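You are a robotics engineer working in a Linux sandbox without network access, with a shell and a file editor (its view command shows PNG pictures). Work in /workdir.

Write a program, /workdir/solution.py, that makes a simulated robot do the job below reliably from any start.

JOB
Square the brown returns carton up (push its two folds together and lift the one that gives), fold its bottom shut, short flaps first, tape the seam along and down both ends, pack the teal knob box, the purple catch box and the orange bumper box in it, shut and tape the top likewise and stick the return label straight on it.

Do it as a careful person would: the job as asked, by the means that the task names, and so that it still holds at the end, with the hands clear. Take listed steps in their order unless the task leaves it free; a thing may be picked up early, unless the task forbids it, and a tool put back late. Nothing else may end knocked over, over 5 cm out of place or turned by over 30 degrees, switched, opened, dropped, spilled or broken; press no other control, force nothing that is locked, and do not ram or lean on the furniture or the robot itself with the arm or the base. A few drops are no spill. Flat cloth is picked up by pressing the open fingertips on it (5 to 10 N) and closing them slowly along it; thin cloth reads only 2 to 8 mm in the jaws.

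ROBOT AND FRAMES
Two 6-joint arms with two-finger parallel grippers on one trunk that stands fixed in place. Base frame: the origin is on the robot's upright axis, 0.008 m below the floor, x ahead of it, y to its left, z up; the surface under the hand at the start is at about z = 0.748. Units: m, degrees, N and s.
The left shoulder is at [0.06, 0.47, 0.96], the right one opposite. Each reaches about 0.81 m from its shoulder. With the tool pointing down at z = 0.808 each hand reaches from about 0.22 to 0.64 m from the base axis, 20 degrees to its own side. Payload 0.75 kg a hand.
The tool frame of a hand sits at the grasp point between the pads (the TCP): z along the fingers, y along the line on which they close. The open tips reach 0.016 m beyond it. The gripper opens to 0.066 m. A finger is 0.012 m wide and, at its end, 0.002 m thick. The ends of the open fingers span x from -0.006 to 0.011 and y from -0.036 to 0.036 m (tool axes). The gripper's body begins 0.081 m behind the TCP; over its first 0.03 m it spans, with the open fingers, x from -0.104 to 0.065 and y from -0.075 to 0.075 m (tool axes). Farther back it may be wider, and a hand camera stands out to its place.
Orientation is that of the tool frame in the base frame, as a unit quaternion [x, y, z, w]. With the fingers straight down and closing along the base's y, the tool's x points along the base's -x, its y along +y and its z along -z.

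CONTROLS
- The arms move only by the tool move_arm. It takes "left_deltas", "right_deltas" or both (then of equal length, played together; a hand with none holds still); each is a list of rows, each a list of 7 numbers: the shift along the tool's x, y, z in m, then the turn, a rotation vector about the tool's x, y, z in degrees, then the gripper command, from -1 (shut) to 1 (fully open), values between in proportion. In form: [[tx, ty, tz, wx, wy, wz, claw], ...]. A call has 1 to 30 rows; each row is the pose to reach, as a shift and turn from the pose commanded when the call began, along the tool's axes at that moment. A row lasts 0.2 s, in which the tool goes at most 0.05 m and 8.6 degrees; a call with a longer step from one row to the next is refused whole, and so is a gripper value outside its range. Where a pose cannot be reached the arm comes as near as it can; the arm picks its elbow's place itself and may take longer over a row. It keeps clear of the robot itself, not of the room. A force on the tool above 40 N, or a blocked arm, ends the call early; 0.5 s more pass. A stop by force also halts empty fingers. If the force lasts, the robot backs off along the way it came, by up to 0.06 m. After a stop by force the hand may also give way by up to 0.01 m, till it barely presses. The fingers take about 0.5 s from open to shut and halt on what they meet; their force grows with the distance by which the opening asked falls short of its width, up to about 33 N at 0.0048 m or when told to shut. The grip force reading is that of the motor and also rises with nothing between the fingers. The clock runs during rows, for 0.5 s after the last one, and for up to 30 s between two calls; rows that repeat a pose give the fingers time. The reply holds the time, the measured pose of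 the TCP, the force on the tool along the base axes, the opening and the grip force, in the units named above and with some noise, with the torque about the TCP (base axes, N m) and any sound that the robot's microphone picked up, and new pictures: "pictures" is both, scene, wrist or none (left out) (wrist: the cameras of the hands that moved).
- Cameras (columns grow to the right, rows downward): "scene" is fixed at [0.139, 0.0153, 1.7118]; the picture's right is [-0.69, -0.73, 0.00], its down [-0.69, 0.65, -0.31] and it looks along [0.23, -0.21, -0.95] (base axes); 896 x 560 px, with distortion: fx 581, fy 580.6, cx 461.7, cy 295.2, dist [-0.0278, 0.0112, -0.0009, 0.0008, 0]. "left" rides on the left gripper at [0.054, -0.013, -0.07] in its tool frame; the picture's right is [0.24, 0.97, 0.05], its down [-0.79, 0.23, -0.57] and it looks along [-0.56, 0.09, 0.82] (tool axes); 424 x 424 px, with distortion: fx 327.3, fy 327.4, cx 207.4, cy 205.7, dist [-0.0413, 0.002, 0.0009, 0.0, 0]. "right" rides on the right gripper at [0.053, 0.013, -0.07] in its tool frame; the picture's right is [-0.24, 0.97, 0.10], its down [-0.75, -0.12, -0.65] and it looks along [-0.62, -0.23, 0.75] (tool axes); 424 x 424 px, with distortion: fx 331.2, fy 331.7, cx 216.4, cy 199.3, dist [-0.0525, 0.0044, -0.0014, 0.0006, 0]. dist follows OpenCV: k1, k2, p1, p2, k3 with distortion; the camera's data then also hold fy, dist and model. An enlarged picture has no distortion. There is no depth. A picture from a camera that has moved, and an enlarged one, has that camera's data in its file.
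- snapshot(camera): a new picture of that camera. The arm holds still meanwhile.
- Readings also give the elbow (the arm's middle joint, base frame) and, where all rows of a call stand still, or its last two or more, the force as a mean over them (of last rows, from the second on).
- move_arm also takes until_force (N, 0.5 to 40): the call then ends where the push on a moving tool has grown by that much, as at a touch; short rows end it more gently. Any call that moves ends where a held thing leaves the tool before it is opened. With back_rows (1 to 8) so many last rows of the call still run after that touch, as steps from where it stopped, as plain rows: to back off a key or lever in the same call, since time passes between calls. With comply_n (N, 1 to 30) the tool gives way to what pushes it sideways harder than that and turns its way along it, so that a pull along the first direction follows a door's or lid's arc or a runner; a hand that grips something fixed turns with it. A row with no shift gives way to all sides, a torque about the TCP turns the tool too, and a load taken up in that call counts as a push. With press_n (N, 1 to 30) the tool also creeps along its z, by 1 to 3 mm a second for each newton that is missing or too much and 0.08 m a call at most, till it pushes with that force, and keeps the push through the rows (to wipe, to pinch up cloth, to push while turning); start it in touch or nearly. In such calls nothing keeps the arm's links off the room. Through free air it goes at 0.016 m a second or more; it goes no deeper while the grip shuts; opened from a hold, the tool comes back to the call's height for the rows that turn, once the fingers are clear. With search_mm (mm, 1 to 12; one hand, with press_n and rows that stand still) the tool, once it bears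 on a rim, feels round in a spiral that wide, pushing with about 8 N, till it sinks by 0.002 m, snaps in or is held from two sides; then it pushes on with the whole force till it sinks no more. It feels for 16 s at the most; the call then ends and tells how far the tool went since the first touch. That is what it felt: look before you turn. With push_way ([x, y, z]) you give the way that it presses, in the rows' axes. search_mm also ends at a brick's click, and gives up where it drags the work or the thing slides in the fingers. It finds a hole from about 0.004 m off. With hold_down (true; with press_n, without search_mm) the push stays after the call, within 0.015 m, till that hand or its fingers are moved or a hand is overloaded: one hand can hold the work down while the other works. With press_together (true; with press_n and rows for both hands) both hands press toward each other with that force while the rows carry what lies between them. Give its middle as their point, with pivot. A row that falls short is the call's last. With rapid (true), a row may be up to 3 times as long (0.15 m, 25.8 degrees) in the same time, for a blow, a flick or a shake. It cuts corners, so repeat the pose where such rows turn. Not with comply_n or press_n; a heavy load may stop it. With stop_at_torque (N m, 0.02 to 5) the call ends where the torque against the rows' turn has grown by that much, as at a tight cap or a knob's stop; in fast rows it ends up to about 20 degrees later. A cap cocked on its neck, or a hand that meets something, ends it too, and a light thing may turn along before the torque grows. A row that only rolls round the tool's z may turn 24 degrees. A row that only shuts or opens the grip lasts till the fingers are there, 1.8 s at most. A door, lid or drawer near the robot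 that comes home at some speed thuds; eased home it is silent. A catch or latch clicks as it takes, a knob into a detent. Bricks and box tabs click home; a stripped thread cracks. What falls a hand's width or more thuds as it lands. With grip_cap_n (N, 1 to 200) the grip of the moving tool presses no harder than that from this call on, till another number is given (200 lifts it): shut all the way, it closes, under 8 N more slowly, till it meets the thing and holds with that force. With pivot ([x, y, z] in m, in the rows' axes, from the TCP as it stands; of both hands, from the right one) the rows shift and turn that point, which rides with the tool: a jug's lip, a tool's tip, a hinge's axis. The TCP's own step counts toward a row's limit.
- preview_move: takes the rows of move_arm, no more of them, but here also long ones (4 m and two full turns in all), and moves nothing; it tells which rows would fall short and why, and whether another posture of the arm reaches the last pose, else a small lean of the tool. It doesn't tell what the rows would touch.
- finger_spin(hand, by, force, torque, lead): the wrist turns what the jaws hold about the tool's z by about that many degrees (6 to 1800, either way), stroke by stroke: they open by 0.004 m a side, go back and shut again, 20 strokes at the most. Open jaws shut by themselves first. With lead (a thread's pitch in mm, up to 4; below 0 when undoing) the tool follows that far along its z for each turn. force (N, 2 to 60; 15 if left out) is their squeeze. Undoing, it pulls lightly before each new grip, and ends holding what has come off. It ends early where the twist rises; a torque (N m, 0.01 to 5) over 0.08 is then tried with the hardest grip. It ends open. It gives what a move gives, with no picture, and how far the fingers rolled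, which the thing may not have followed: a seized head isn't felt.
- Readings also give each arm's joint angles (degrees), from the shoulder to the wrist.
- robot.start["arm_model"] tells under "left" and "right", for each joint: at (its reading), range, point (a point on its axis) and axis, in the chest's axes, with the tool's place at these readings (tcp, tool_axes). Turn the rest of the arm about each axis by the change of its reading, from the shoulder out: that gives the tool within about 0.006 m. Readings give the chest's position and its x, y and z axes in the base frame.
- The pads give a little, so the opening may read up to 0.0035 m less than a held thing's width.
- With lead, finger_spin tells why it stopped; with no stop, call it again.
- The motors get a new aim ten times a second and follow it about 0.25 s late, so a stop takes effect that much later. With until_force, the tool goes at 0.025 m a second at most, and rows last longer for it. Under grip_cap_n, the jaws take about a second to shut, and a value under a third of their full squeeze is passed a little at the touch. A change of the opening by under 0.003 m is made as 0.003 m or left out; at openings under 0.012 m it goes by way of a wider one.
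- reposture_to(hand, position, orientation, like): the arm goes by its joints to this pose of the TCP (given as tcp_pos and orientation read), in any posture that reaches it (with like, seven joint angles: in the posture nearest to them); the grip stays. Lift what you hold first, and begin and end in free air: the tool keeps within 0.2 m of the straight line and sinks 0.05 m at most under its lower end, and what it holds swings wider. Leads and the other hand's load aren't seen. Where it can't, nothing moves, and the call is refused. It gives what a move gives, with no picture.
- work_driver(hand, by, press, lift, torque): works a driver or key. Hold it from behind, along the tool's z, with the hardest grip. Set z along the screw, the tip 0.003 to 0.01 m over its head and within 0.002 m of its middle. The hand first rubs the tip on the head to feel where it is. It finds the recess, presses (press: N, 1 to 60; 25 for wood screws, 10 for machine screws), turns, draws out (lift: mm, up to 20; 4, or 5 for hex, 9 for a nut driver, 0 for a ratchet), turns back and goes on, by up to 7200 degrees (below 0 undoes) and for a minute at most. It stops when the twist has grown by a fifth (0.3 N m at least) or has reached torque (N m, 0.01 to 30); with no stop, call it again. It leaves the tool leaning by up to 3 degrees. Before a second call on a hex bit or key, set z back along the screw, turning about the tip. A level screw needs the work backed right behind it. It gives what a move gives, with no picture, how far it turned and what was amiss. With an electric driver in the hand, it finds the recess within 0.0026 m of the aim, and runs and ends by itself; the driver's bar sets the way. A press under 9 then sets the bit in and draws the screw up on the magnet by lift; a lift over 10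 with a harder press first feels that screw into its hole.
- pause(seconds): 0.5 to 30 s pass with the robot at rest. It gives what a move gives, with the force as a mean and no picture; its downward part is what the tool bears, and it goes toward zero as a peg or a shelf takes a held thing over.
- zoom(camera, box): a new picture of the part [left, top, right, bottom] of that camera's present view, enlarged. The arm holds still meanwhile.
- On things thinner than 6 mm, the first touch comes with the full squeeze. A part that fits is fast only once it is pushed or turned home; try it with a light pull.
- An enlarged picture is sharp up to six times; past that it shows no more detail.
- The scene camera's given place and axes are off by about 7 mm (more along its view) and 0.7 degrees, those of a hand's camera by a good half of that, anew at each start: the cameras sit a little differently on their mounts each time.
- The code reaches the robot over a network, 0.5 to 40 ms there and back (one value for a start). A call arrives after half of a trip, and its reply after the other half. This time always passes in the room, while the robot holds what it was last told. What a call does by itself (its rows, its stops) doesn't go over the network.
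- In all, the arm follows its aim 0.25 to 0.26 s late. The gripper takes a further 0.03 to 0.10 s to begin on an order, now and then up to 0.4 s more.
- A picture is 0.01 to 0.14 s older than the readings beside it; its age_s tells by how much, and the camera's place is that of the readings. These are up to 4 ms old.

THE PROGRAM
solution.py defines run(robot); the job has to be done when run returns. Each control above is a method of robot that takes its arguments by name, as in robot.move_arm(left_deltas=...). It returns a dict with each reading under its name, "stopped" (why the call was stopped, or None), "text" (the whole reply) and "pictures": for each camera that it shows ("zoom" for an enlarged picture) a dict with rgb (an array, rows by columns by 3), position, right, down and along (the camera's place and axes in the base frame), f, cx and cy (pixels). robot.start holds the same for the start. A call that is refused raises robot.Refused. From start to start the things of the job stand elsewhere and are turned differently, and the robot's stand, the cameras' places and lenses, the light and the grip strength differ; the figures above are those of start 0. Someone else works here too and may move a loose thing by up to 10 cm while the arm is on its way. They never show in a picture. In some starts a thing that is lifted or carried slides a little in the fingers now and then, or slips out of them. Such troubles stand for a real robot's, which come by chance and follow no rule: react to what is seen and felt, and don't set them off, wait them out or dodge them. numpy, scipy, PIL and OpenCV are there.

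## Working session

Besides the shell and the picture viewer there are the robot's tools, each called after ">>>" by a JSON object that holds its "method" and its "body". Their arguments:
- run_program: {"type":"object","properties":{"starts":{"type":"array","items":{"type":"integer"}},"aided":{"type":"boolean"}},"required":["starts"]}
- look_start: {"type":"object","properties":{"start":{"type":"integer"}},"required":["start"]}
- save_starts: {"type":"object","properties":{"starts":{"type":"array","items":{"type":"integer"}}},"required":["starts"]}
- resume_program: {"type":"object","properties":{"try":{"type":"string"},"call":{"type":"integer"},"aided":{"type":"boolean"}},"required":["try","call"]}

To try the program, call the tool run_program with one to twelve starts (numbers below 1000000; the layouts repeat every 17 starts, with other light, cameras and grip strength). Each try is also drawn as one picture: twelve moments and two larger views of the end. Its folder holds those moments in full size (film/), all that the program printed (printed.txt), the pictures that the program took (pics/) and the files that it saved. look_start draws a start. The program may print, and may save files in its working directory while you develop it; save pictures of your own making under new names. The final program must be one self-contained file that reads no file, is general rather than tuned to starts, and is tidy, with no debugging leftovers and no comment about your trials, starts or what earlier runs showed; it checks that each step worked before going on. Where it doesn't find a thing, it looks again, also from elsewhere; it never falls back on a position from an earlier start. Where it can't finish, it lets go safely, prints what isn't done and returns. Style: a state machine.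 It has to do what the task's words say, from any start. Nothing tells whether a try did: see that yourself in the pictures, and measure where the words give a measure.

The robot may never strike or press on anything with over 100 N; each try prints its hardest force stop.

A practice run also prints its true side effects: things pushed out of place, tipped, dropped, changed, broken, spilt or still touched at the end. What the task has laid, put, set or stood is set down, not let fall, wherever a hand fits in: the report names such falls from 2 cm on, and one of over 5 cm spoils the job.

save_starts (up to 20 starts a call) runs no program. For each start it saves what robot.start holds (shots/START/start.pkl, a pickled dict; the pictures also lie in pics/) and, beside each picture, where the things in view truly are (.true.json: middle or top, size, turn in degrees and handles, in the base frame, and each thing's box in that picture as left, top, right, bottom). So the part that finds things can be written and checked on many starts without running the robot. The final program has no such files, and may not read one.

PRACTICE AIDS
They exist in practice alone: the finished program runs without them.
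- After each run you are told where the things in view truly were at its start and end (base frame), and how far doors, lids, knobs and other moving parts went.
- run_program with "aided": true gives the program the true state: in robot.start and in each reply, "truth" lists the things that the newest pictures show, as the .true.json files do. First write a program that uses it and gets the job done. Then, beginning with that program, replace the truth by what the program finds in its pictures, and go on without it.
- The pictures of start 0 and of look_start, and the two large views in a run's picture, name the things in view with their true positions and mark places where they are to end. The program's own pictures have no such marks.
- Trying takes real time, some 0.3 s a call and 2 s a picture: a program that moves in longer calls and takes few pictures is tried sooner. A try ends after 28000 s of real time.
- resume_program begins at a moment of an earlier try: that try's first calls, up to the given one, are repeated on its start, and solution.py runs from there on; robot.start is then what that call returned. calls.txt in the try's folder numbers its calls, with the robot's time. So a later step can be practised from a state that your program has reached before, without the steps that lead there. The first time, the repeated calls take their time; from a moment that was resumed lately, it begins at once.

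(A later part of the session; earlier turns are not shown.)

```bash
cd /workdir; cat src/p6_bench.py; cat src/p5_things.py
```

```text
# ---------------------------------------------------------------- the opened carton

CARTON, TABLE = "carton", "table"
LYING, BOTTOM_UP, UPRIGHT = 90, 0, 180  # its postures, by its roll about its length
FAR_END, LEFT_SIDE, NEAR_END, RIGHT_SIDE = SIDES = range(4)  # a quarter turn apart
SHORT_FLAPS, LONG_FLAPS = [FAR_END, NEAR_END], [RIGHT_SIDE, LEFT_SIDE]
END_FACE = HALF_LENGTH + BOARD
TAPE_HALF = vec(END_FACE, 0.024, 0.0003)


class Carton:
    """The opened carton: x, y, yaw, table height, corner angle and its four upper flaps' angles.

    While it lies on a long wall, x and y are those of that wall's middle.
    """

    def __init__(self, posture, params, taped=False):
        self.posture, self.params, self.taped = posture, params, taped
        self.yaw, self.corner, self.flaps = params[2], params[4], params[5:]
        self.along, self.across = heading(self.yaw), heading(self.yaw + 90)
        self.centre, self.axes = pose_of(params)
        if posture == LYING:
            self.axes = self.axes @ turn(0, 90)
            self.centre += BOARD * Z + HALF_WIDTH * self.axes @ heading(self.corner)
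        else:
            self.centre += (HALF_HEIGHT + BOARD / 2 + FLAP * (posture == BOTTOM_UP)) * Z

    def with_params(self, params):
        return Carton(self.posture, params, self.taped)

    def with_flaps(self, sides, angle):
        return self.with_params(np.r_[self.params[:5], np.where(np.isin(SIDES, sides), angle, self.flaps)])

    def toward(self, other, share, height):
        """The centre, at a height, and the yaw on a share of the way to another place."""
        x, y, yaw = (self.params + share * (other.params - self.params))[:3]
        return vec(x, y, height), yaw

    def top(self, along=0.0, across=0.0, up=0.0):
        """A point, from the middle of the upper face as it is when shut."""
        return self.centre + self.axes @ vec(along, across, up + HALF_HEIGHT + BOARD / 2)

    def footprint(self, spare=0.02):
        """The space that it takes up when standing, with some to spare."""
        return Slab(self.centre, self.axes, vec(END_FACE + spare, HALF_WIDTH + spare, 0.2))

    def hinge(self, side):
        """The middle of an upper flap's crease, and axes whose x points out of the carton."""
        if side in LONG_FLAPS:
            middle, axes, height = HALF_WIDTH * heading(self.corner + 90 * side - 90), turn(2, 90 * side), HALF_HEIGHT
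        else:
            middle, axes = HALF_LENGTH * heading(90 * side), turn(2, self.corner + 90 * side - 90)
            height = HALF_HEIGHT - BOARD
        return self.centre + self.axes @ (middle + axes @ vec(BOARD / 2, 0, height)), self.axes @ axes

    def outline(self):
        parts = [sheet_outline(Slab(self.top(up=0.002), self.axes, TAPE_HALF), (9, 2))] * self.taped
        for side in SIDES:
            hinge, axes = self.hinge(side)
            short = side in SHORT_FLAPS
            length, height, count = (HALF_WIDTH, HALF_HEIGHT - BOARD, 9) if short else (HALF_LENGTH, HALF_HEIGHT, 11)
            flap, bent = vec(BOARD / 2, length - BOARD * short, FLAP / 2), axes @ turn(1, -self.flaps[side])
            wall = Slab(hinge - height * axes[:, 2], axes, vec(BOARD / 2, length, height))
            parts += [slab_outline(wall, (0, count * (self.posture == UPRIGHT), 6)),
                      slab_outline(Slab(hinge + FLAP / 2 * bent[:, 2], bent, flap), (0, count, 7))]
            if self.posture != UPRIGHT:
                parts.append(slab_outline(Slab(hinge - (2 * height + FLAP / 2) * axes[:, 2], axes, flap), (0, count, 4)))
        return assemble(parts)

    @property
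    def slabs(self):
        return self.outline.slabs

    @property
    def looseness(self):
        """What a mishap may have changed in its shape."""
        if self.taped:
            return {}
        return {"corners": range(15, 125, 5)} if self.posture == LYING else {"flaps": np.flatnonzero(self.flaps < FOLDED)}

    def sighted(self, views, others, flaps=(), corners=()):
        """The carton as the views show it, and how well they do (0: not at all).

        The flaps named may be at any angle, and its corner angle any of those given.
        """
        fitter = Fitter(lambda params: self.with_params(params).outline, views, others)
        leeway = vec(0.01, 0.01, 4, 0, 3, *[3 * (self.posture != LYING and not self.taped)] * 4)

        def swept(params, index, values):
            return fitter.search([np.r_[params[:index], value, params[index + 1:]] for value in values], blur=0.002)[0]

        def settled(params):
            for side in flaps:
                params = swept(params, 5 + side, range(-12, 115, 3))
            return fitter.refine(params, leeway)

        starts = [np.r_[self.params[:4], corner, self.flaps] for corner in corners or [self.corner]]
        fit = settled(fitter.locate(starts, leeway, 0.024, (-3, 0, 3)) if corners else fitter.refine(self.params, leeway))
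        for radius, turns, step in ((0.01, (-3, 0, 3), 0.003), (0.03, (-8, -4, 0, 4, 8), 0.005), (0.14, range(-36, 37, 4), 0.008)):
            squared = [np.r_[fit[:4], 90, fit[5:]]] * bool(abs(fit[4] - 90) > 5)
            other = fitter.locate([fit, *squared], leeway, radius, turns, step, 2)
            if fitter.support(other) > fitter.support(fit) + 0.025:
                fit = settled(other)
        LOG("carton", fit, fitter.support(fit))
        return self.with_params(fit), fitter.support(fit) * (fitter.support(fit) > 0.18)


# ---------------------------------------------------------------- the bench

SURVEY_JOINTS = {
    LEFT: [(-60, 15, 107, 77, 42, 29), (-53, 12, 93, 13, 60, -63), (-40, 9, 110, -44, 31, -23),
           (-14, -10, 139, -84, 29, -105), (-31, 29, 60, -59, 60, -119), (-17, 28, 62, -53, 76, -13),
           (-10, 2, 114, -37, 82, -2)],
    RIGHT: [(22, -23, 142, -52, 29, -72), (51, 25, 97, -82, 75, -54), (41, 18, 89, -9, 61, 67),
            (14, 14, 78, 45, 61, 120), (35, 24, 72, 16, 67, 33), (5, 20, 81, 59, 87, -2),
            (10, -30, 150, 78, 39, -5)]}


def block(low, high):
    return Slab((vec(*low) + high) / 2, np.eye(3), (vec(*high) - low) / 2)


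def easiest(choices, *ratings):
    """The first choice that is easy by all ratings, else the one whose worst rating is best; with that rating."""
    best, best_ease = None, -np.inf
    for choice in choices:
        ease = np.inf
        for rate in ratings:
            if ease > best_ease:
                ease = min(ease, rate(choice))
        if ease > best_ease:
            best, best_ease = choice, ease
        if best_ease >= 0.6:
            break
    return best, best_ease


def alike(params, other, leeway=1):
    """Whether two places of a thing are much the same."""
    return np.linalg.norm((params - other)[:3] / (0.02, 0.02, 10)) < leeway


def bearing(hand, point):
    """The azimuth of a point from a hand's shoulder."""
    return azimuth_of(point - SHOULDER[hand])


class Bench:
    """What is known of the table and the things on it, and the looking that keeps it true."""

    def __init__(self, mover):
        self.mover, self.eyes = mover, Eyes(mover)
        self.things = things_of_the_job()
        self.table = self.edge = self.own_area = None
        self.survey_views = []
        self.views = []  # of the latest look
        self.rivals = []  # how else the carton may have ended up, should the present step go wrong
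        mover.obstacles["unknown"] = [block((0.1, -1, 0), (1.3, 1, 0.86)), block((0.6, -1, 0), (1.3, 1, 1))]

    def others(self, *names):
        return [slab for other in self.things if other not in names for slab in self.mover.obstacles.get(other, [])]

    def room(self, slabs, names):
        """The least gap between some slabs and the things named."""
        points = np.vstack([self.things[name].outline.points for name in names])
        return min(distance_to(slab, points).min() for slab in slabs)

    def box_ease(self, slabs):
        """Rates a space as easy if no box is in it, else as fairly so, since boxes can be moved."""
        return 0.61 - 0.08 * sum(self.room(slabs, [name]) < 0.002 for name in BOXES)

    def note(self, name, thing=None):
        """Records where a thing now is."""
        self.things[name] = thing or self.things[name]
        self.mover.obstacles[name] = self.things[name].slabs
        if name == CARTON:
            self.mover.obstacles.pop(FLAT, None)

    def survey(self):
        """Looks at the table from all round, calibrates the arms and cameras and finds the things."""
        views = self.survey_views
        aside = 8 * sin(5 * len(views)) * vec(1, 0, 0, 0, 0, 1)
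        for pair in zip(*SURVEY_JOINTS.values()):
            self.mover.travel(hold=2, **{h: [Waypoint(*forward(h, aside + q), OPEN)] for h, q in zip(HANDS, pair)})
            views += [self.eyes.wrist(hand) for hand in HANDS]
        self.park()
        views += [self.eyes.scene(vec(0.47, y, 0.75), 0.29) for y in (0.22, -0.1, -0.42)]
        self.table = table_height(self.eyes.calibrate(views))
        DUMP("survey", views)
        for name, thing in self.things.items():
            thing.params = None
            if not thing.find(views, self.table, self.others(name)):
                raise Setback(f"the {name} was not found")
            self.note(name)
        foot, facing = self.things[GUIDE].pose
        self.edge = min(table_edge(views, self.table, self.others(GUN)), foot[0] - 0.33,
                        *(self.things[name].outline.points[:, 0].min() for name in BOXES))
        corners = np.vstack([thing.outline.points[:, :2] for thing in self.things.values()])
        self.own_area = cv2.convexHull(np.vstack([corners, corners * (0, 1) + (self.edge, 0)]).astype(np.float32))
        border = max(self.things[name].params[1] for name in BOXES) + 0.06
        self.mover.obstacles[TABLE] = [block((0.15, -1, 0), (1.3, 1, self.table))]
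        self.mover.obstacles["unknown"] = [
            placed(Slab(LEAFLET.centre - 0.05 * LEAFLET.axes[:, 2], LEAFLET.axes, vec(0.15, 0.25, 0.05)), foot, facing),
            block((0.15, border, 0), (1.3, 1, self.table + 0.03)),
            block(self.things[LABEL].pose[0] + (-0.03, 0.08, 0), (1.3, 1, self.table + 0.08)),
            block(foot + (-0.05, 0.55, 0), (1.3, 1, self.table + 0.27)),
            block((foot[0] + 0.2, -1, 0), (1.3, 1, self.table + 0.3))]
        views.clear()

    def park(self, hands=HANDS):
        """Folds arms back to where they hide least of the table from the scene camera."""
        spots = level_grid((0.28, -0.6), (0.76, 0.36), 0.75, 0.05)
        goals = {}
        for hand in hands:
            arm = self.mover.arms[hand]
            choices = [vec(waist * MIRROR[hand][0], -35, 125, 0, 80, 0) for waist in range(0, -121, -20)]
            q = min(choices, key=lambda q: behind_balls(self.eyes.overview.place, spots, *arm.balls(q)).sum())
            if rows_apart(q, arm.q) > 2:
                goals[hand] = [Waypoint(*forward(hand, q), arm.claw, bend=1)]
        self.mover.travel(**goals)

    def watch(self, target, hands=HANDS, aside=0, facing=Z):
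        """Draws hands back to where their cameras show a place on a face and they hardly hide it."""
        around = target + level_grid((-0.12, -0.12), (0.13, 0.13), 0, 0.04)
        goals = {}
        for hand in hands:
            arm = self.mover.arms[hand]

            def cost(waypoint):
                slant = max(0.55 - unit(waypoint.place + waypoint.axes @ CAMERA_PLACE - target) @ facing, 0)
                q = inverse(hand, waypoint.place, waypoint.axes)
                hidden = behind_balls(self.eyes.overview.place, around, *arm.balls(q)).mean()
                return 2 * hidden + 3 * slant + abs((q - arm.q) / JOINT_STEP).max() / 60 - self.mover.ease(hand, [waypoint])

            choices = []
            for swing, pitch, distance in itertools.product((-35, -15, 5, 25), (36, 48, 60), (0.3, 0.4, 0.5)):
                azimuth = bearing(hand, target) - MIRROR[hand][0] * (swing + aside)
                axes = aim(azimuth, pitch + 34)
                choices.append(Waypoint(target - distance * aim(azimuth, pitch)[:, 2] - axes @ CAMERA_PLACE, axes, OPEN))
            if self.mover.ease(hand, best := [min(choices, key=cost)]) > 0:
                goals[hand] = best
        self.mover.travel(hold=2, **goals)

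    def middle(self, name):
        thing = self.things[name]
        return thing.top() if name == CARTON else np.mean([slab.centre for slab in thing.slabs], axis=0)

    def glance(self, name, hands, **loose):
        """Whether a thing is found in what the scene camera and some hands' cameras now show."""
        thing = self.things[name]
        views = [self.eyes.scene(self.middle(name), 0.3 if name in (FLAT, CARTON, GUN) else 0.2)]
        self.views = views = views + [self.eyes.wrist(hand) for hand in hands]
        DUMP(name.split()[0], views, thing=thing.params, posture=getattr(thing, "posture", None), taped=getattr(thing, "taped", None), others=self.others(name), loose=loose)
        if name == CARTON:
            thing, support = thing.sighted(views, self.others(name), **loose)
        else:
            support = thing.find(views, self.table, self.others(name))
        if support:
            self.note(name, thing)
        return support > 0

    def look(self, name, hands=HANDS, step_back=False, **loose):
        """Sees where a thing now is; from other places too, where the present views fail or surprise."""
        known, expected = self.things[name], self.things[name].params
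        for attempt in range(step_back, 4):
            if attempt > step_back:
                hands = self.mover.empty(HANDS)
            if attempt:
                self.watch(self.middle(name), hands, (0, 0, -20, 20)[attempt])
            if self.glance(name, hands, **loose) and (attempt or alike(self.things[name].params, expected)):
                return self.things[name]
            known.params = expected
            self.note(name, known)
        raise Setback(f"the {name} was not found")

    def approach(self, name, plan):
        """Brings the hands to the start of a plan, made anew as long as the thing is seen to have moved.

        `plan` gives a list of waypoints for each hand; the last such plan is returned.
        """
        paths = plan()
        for _ in range(4):
            self.park(self.mover.empty(set(HANDS) - set(paths)))
            self.mover.travel(hold=2, **paths)
            expected, last_paths = self.things[name].params, paths
            found = self.look(name, self.mover.empty(paths)).params
            paths = plan()
            if all(self.mover.arms[hand].ready_for(path) for hand, path in paths.items()):
                return paths
            if alike(found, expected, 0.15):
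                return last_paths
        raise Setback(f"the {name} does not stay in one place")

    def find_carton(self):
        """Looks which of its possible postures the carton has after a mishap."""
        guesses = [self.things[CARTON], *self.rivals] if CARTON in self.things else self.rivals
        if not guesses:
            return
        hands, middle = self.mover.empty(HANDS), guesses[-1].centre
        self.watch(middle, hands)
        views = [self.eyes.scene(middle, 0.35), *map(self.eyes.wrist, hands)]
        others = self.others(CARTON, FLAT)
        carton, support = max((guess.sighted(views, others, **guess.looseness) for guess in guesses), key=lambda fit: fit[1])
        flat = self.things[FLAT]
        if guesses[0].posture == LYING and not guesses[0].taped and flat.find(views, self.table, others) > support:
            self.things.pop(CARTON, None)
            self.mover.obstacles.pop(CARTON, None)
            self.note(FLAT)
        else:
            require(support, "the carton was not found")
            self.note(CARTON, carton)
        self.rivals = []

    def lift(self, hand, cargo, height):
        """Makes sure that a hand has got hold of a thing, and lifts it."""
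        self.mover.arms[hand].cargo = cargo
        self.mover.check_hold(hand)
        del self.mover.obstacles[cargo.name]
        start = self.mover.arms[hand].waypoint
        rises = ([moved(start, 0.015 * Z), moved(start, 0.035 * Z + by), moved(start, height * Z + by)]
                 for by in [NOUGHT] + [0.025 * heading(way) for way in range(0, 360, 45) if cargo.name in BOXES])
        self.mover.go(0.08, **{hand: easiest(rises, lambda path: self.mover.ease(hand, path[2:]))[0]})
        self.mover.check_hold(hand)

    def free_hands(self):
        """Sets the carton down, notes what has been dropped, and takes the hands up out of the work."""
        mover = self.mover
        carrying = [hand for hand in HANDS if mover.arms[hand].cargo.name == CARTON and mover.holding(hand)]
        if carrying:
            mover.let_down(carrying)
        for hand, arm in mover.arms.items():
            mover.anchor(hand)
            name = arm.cargo.name
            if name and not mover.holding(hand):
                if name != CARTON:
                    place, axes = arm.pose
                    self.things[name].params = np.r_[(place + axes @ arm.cargo.centre)[:2], self.things[name].params[2:]]
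                arm.cargo = EMPTY
                self.note(name)
            if arm.cargo is EMPTY:
                mover.shift(**{hand: 0.008 * Z})
                mover.grip(hand, OPEN if mover.opening(hand) > 0.001 else SHUT, grip_cap_n=200)
        for hand, arm in mover.arms.items():
            backs = [moved(arm.waypoint, 0.005 * Z - by * arm.pose[1][:, 2] * (arm.cargo is EMPTY)) for by in (0.05, 0.02)]
            rises = [[back, moved(back, up * Z)] for back in backs for up in (0.01, 0.03, 0.07, 0.12, 0.17)]
            if mover.clearance(hand, arm.q) < SAFE_GAP:
                mover.go(0.08, **{hand: easiest(rises, lambda path: mover.ease(hand, path[1:]))[0]})


# ---------------------------------------------------------------- the things of the job
# A thing's parameters begin with x, y, yaw and the height of what it rests on.

BOARD = 0.0035
HALF_LENGTH, HALF_WIDTH, HALF_HEIGHT = 0.11, 0.075, 0.0507  # of the carton, between its creases
FLAP = 0.075
FOLD_HEIGHT = 0.0087  # of the flat carton's upper crease

LABEL_HALF, LABEL_HEIGHT = vec(0.057, 0.038, 0.0002), 0.075
FEEDER = Slab(vec(0.0295, 0, 0.0372), np.eye(3), vec(0.0545, 0.06, 0.0372))  # from under the label's middle
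LEAFLET = Slab(turn(1, -62) @ vec(0.1485, 0, -0.001), turn(1, -62), vec(0.1485, 0.21, 0.001))  # from its foot

# The tape gun's frame: x runs to its nose and z along its roller.
GUN_HALF_THICKNESS = 0.029
GUN_HANDLE = Slab(vec(-0.093, -0.017, 0), np.eye(3), vec(0.06, 0.011, 0.015))
GUN_ROLL, GUN_ROLLER = vec(0.036, 0.009, 0), vec(0.141, -0.051, 0)
ROLL_RADIUS, ROLLER_RADIUS = 0.054, 0.012


def pose_of(params):
    return params[[0, 1, 3]], turn(2, params[2])


def flat_shape():
    """The flat carton, from the middle of its lower long wall."""
    left, slit, right = -HALF_LENGTH, 2 * HALF_WIDTH - HALF_LENGTH, 2 * HALF_WIDTH + HALF_LENGTH
    low, high, edge = 2 * BOARD, FOLD_HEIGHT + BOARD, HALF_HEIGHT + FLAP
    lines = [((left, -HALF_HEIGHT, low), (left, HALF_HEIGHT, low), 10), ((right, -edge, high), (right, edge, high), 22)]
    for side in (-1, 1):
        lines += [((slit, side * edge, high), (right, side * edge, high), 18),
                  ((left, side * edge, BOARD), (slit, side * edge, BOARD), 10),
                  ((left, side * HALF_HEIGHT, BOARD), (left, side * edge, BOARD), 6),
                  ((slit, side * HALF_HEIGHT, high), (slit, side * edge, high), 10),
                  ((slit - BOARD, side * HALF_HEIGHT, high), (slit - BOARD, side * edge, high), 10)]
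    body = Slab(vec(HALF_WIDTH, 0, 0), np.eye(3), vec(HALF_WIDTH + HALF_LENGTH, edge, BOARD))
    return assemble([line_outline(vec(*a), vec(*b), n) for a, b, n in lines] + [solid(body)])


def feeder_shape():
    label = Slab(LABEL_HEIGHT * Z, np.eye(3), LABEL_HALF)
    return assemble([sheet_outline(label, (20, 14)), slab_outline(FEEDER, (8, 8, 5))])


def gun_shape():
    parts = [slab_outline(GUN_HANDLE, (16, 3, 4))]
    for side in (-Z, Z):
        parts += [ring_outline(GUN_ROLL + 0.024 * side, ROLL_RADIUS, 36),
                  ring_outline(GUN_ROLL + 0.0255 * side, 0.038, 28),
                  ring_outline(GUN_ROLLER + 0.026 * side, ROLLER_RADIUS, 16)]
    for centre, radius, half in ((GUN_ROLL, ROLL_RADIUS, 0.024), (GUN_ROLLER, ROLLER_RADIUS, 0.026)):
        parts += [solid(Slab(centre, turn(2, angle), vec(0.96 * radius, 0.255 * radius, half)))
                  for angle in range(0, 180, 30)]
    return assemble(parts)


GUN_SHAPE = gun_shape()


def rigid(shape):
    return lambda params: assemble([shape], *pose_of(params))


def scaled_box(size):
    """The model of a small box, whose fifth parameter scales its usual size."""
    return lambda params: assemble([slab_outline(Slab(size * params[4] / 2 * Z, np.eye(3), size * params[4] / 2),
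                                                 (8, 5, 3))], *pose_of(params))


def tint(rgb, hue):
    """From 0 to 1, how strongly pixels have a hue, given by its middle and width."""
    hsv = cv2.cvtColor(rgb.astype(np.float32), cv2.COLOR_RGB2HSV)
    return np.exp(-(wrap(hsv[..., 0] - hue[0]) / hue[1]) ** 4) * hsv[..., 1] ** 3 * (hsv[..., 2] > 40)


def colour_patches(rgb, hue, allowed):
    """Masks round the middles of the three clearest box-sized patches of a hue."""
    colour = cv2.morphologyEx(tint(rgb, hue) * allowed, cv2.MORPH_CLOSE, np.ones((15, 15)))
    colour = cv2.GaussianBlur(colour, None, 8) - cv2.GaussianBlur(colour, None, 16)
    peaks = np.argsort(-colour * (colour == cv2.dilate(colour, np.ones((21, 21)))), axis=None)[:3]
    rows, columns = np.indices(colour.shape)
    return [np.hypot(rows - row, columns - column) < 7 for row, column in zip(*np.unravel_index(peaks, colour.shape))]


class Thing:
    """Something on the table: its model, where it was last seen and how it is found.

    `top` is the height of its plainest edges, `yaws` the ways it may be turned, `hue` its
    colour if it is told by that, `least_x` the least x at which it is looked for and `stray` how far
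    from where it was last seen.
    """

    def __init__(self, name, model, top, yaws, hue=None, least_x=0.17, stray=0.5):
        self.name, self.model, self.top, self.yaws, self.hue = name, model, top, yaws, hue
        self.least_x, self.stray = least_x, stray
        self.params = None

    @property
    def pose(self):
        return pose_of(self.params)

    @property
    def outline(self):
        return self.model(self.params)

    @property
    def slabs(self):
        return self.outline.slabs

    def guesses(self, views, table, others):
        """Likely parameters, from sliding the outline over the whole table at each yaw."""
        plan = plan_view(views, table + self.top)
        field = cv2.resize(edge_field(plan, 1), None, fx=0.5, fy=0.5, interpolation=cv2.INTER_AREA)
        spots = level_grid(PLAN_LOW - 0.0015, (1, 1), table, 0.003)[:field.shape[0], :field.shape[1]]
        allowed, scale = spots[..., 0] > self.least_x, 1
        for slab in others:
            allowed &= distance_to(slab, spots) > 0.008
        if self.params is not None:
            allowed &= np.linalg.norm(spots - self.pose[0], axis=2) < self.stray
            scale = self.params[4]
        areas = colour_patches(plan.rgb[::2, ::2], self.hue, allowed) if self.hue else [allowed]
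        peaks = []
        for yaw in self.yaws:
            outline = self.model(vec(0, 0, yaw, 0, scale))
            level = (abs(outline.points[:, 2] - self.top) < 0.012) & (abs(outline.tangents[:, 2]) < 0.95)
            reach = math.ceil(abs(outline.points[level, :2]).max() / 0.003)
            down, across, _ = outline.tangents[level].T
            kernel = np.zeros((2 * reach + 1, 2 * reach + 1, 2), np.float32)
            rows, columns = (outline.points[level, :2] / 0.003 + reach).round().astype(int).T
            kernel[rows, columns] = np.c_[across ** 2 - down ** 2, 2 * across * down]
            scores = sum(cv2.filter2D(field[..., i], -1, kernel[..., i]) for i in (0, 1))
            for area in areas:
                best = np.unravel_index(np.where(area, scores, -np.inf).argmax(), scores.shape)
                peaks.append((scores[best], vec(*spots[best][:2], yaw, table, scale)))
        guesses = []
        for _, guess in sorted(peaks, key=lambda peak: -peak[0]):
            if all(np.linalg.norm((guess - other)[:3] / (0.015, 0.015, 8)) > 1 for other in guesses):
                guesses.append(guess)
        return guesses[:4]

    def find(self, views, table, others):
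        """Updates the parameters from the views; tells how well they show the thing (0: not at all)."""
        fitter = Fitter(self.model, views, others)
        leeway = vec(0.01, 0.01, 4, 0, 0.05 if self.hue and self.params is None else 0)
        enough = 0.42 if self.hue else 0.24
        fit = None if self.params is None else fitter.refine(self.params, leeway)
        if fit is None or fitter.support(fit) < 1.4 * enough:
            other = max((fitter.locate([guess], leeway, 0.02) for guess in self.guesses(views, table, others)), key=fitter.support)
            if fit is None or fitter.support(other) > 1.15 * fitter.support(fit):
                fit = other
        LOG("find", self.name, fit, fitter.support(fit))
        if fitter.support(fit) < enough:
            return 0
        self.params = fit
        return fitter.support(fit)


FLAT = "flat carton"
GUN, LABEL, GUIDE = FIXTURES = ("tape gun", "return label", "leaflet")
TEAL, PURPLE, ORANGE = BOXES = ("teal knob box", "purple catch box", "orange bumper box")


def things_of_the_job():
    return {thing.name: thing for thing in (
        Thing(FLAT, rigid(flat_shape()), 0.008, np.arange(-135, -44, 1.2), stray=0.14),
        Thing(GUN, rigid(assemble([GUN_SHAPE], GUN_HALF_THICKNESS * Z)), 0.052, range(-90, 91, 2)),
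        Thing(LABEL, rigid(feeder_shape()), LABEL_HEIGHT, range(-60, 61, 3), stray=0.14),
        Thing(GUIDE, rigid(sheet_outline(LEAFLET, (12, 40))), 0.002, np.arange(-25, 26, 1.2), least_x=0.45),
        Thing(TEAL, scaled_box(vec(0.09, 0.052, 0.036)), 0.036, range(0, 180, 5), (178, 24)),
        Thing(PURPLE, scaled_box(vec(0.1, 0.05, 0.034)), 0.034, range(0, 180, 5), (278, 36)),
        Thing(ORANGE, scaled_box(vec(0.08, 0.045, 0.03)), 0.03, range(0, 180, 5), (27, 18)))}


def table_height(points):
    """The height under which most features lie on the table, the flat carton or the label."""
    heights = np.arange(0.72, 0.765, 0.0005)
    counts = [np.exp(-((points[:, 2] - level - heights[:, None]) / 0.002) ** 2).sum(1)
              for level in (0, FOLD_HEIGHT + BOARD, LABEL_HEIGHT)]
    return heights[np.sqrt(counts).sum(0).argmax()]


def table_edge(views, table, slabs):
    """The x of the table's near edge ahead of the right arm: the farthest strong line across."""
    plan = plan_view(views, table)
    tone = cv2.GaussianBlur(np.log(plan.rgb.astype(np.float32) + 25), None, 1.5)
    shown = cv2.erode(plan.rgb.max(2), np.ones((15, 15)))
    contrasts = []
    for slant in np.arange(-0.2, 0.2, 0.01):
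        lines = level_grid((0.16, -0.5), (0.42, 0.3), table, 0.004)
        lines[..., 0] += slant * (lines[..., 1] + 0.15)
        bare = (sample(shown, plan.project(lines)) > 0) & np.all([distance_to(s, lines) > 0.02 for s in slabs], axis=0)
        step = sample(tone, plan.project(lines + 0.004 * X)) - sample(tone, plan.project(lines - 0.004 * X))
        contrasts.append((np.minimum(np.linalg.norm(step, axis=2), 0.6) * bare).sum(1) / (bare.sum(1) + 30))
    contrast = np.max(contrasts, axis=0)
    return 0.16 + 0.004 * np.flatnonzero(contrast >= 0.75 * contrast.max())[-1]
```

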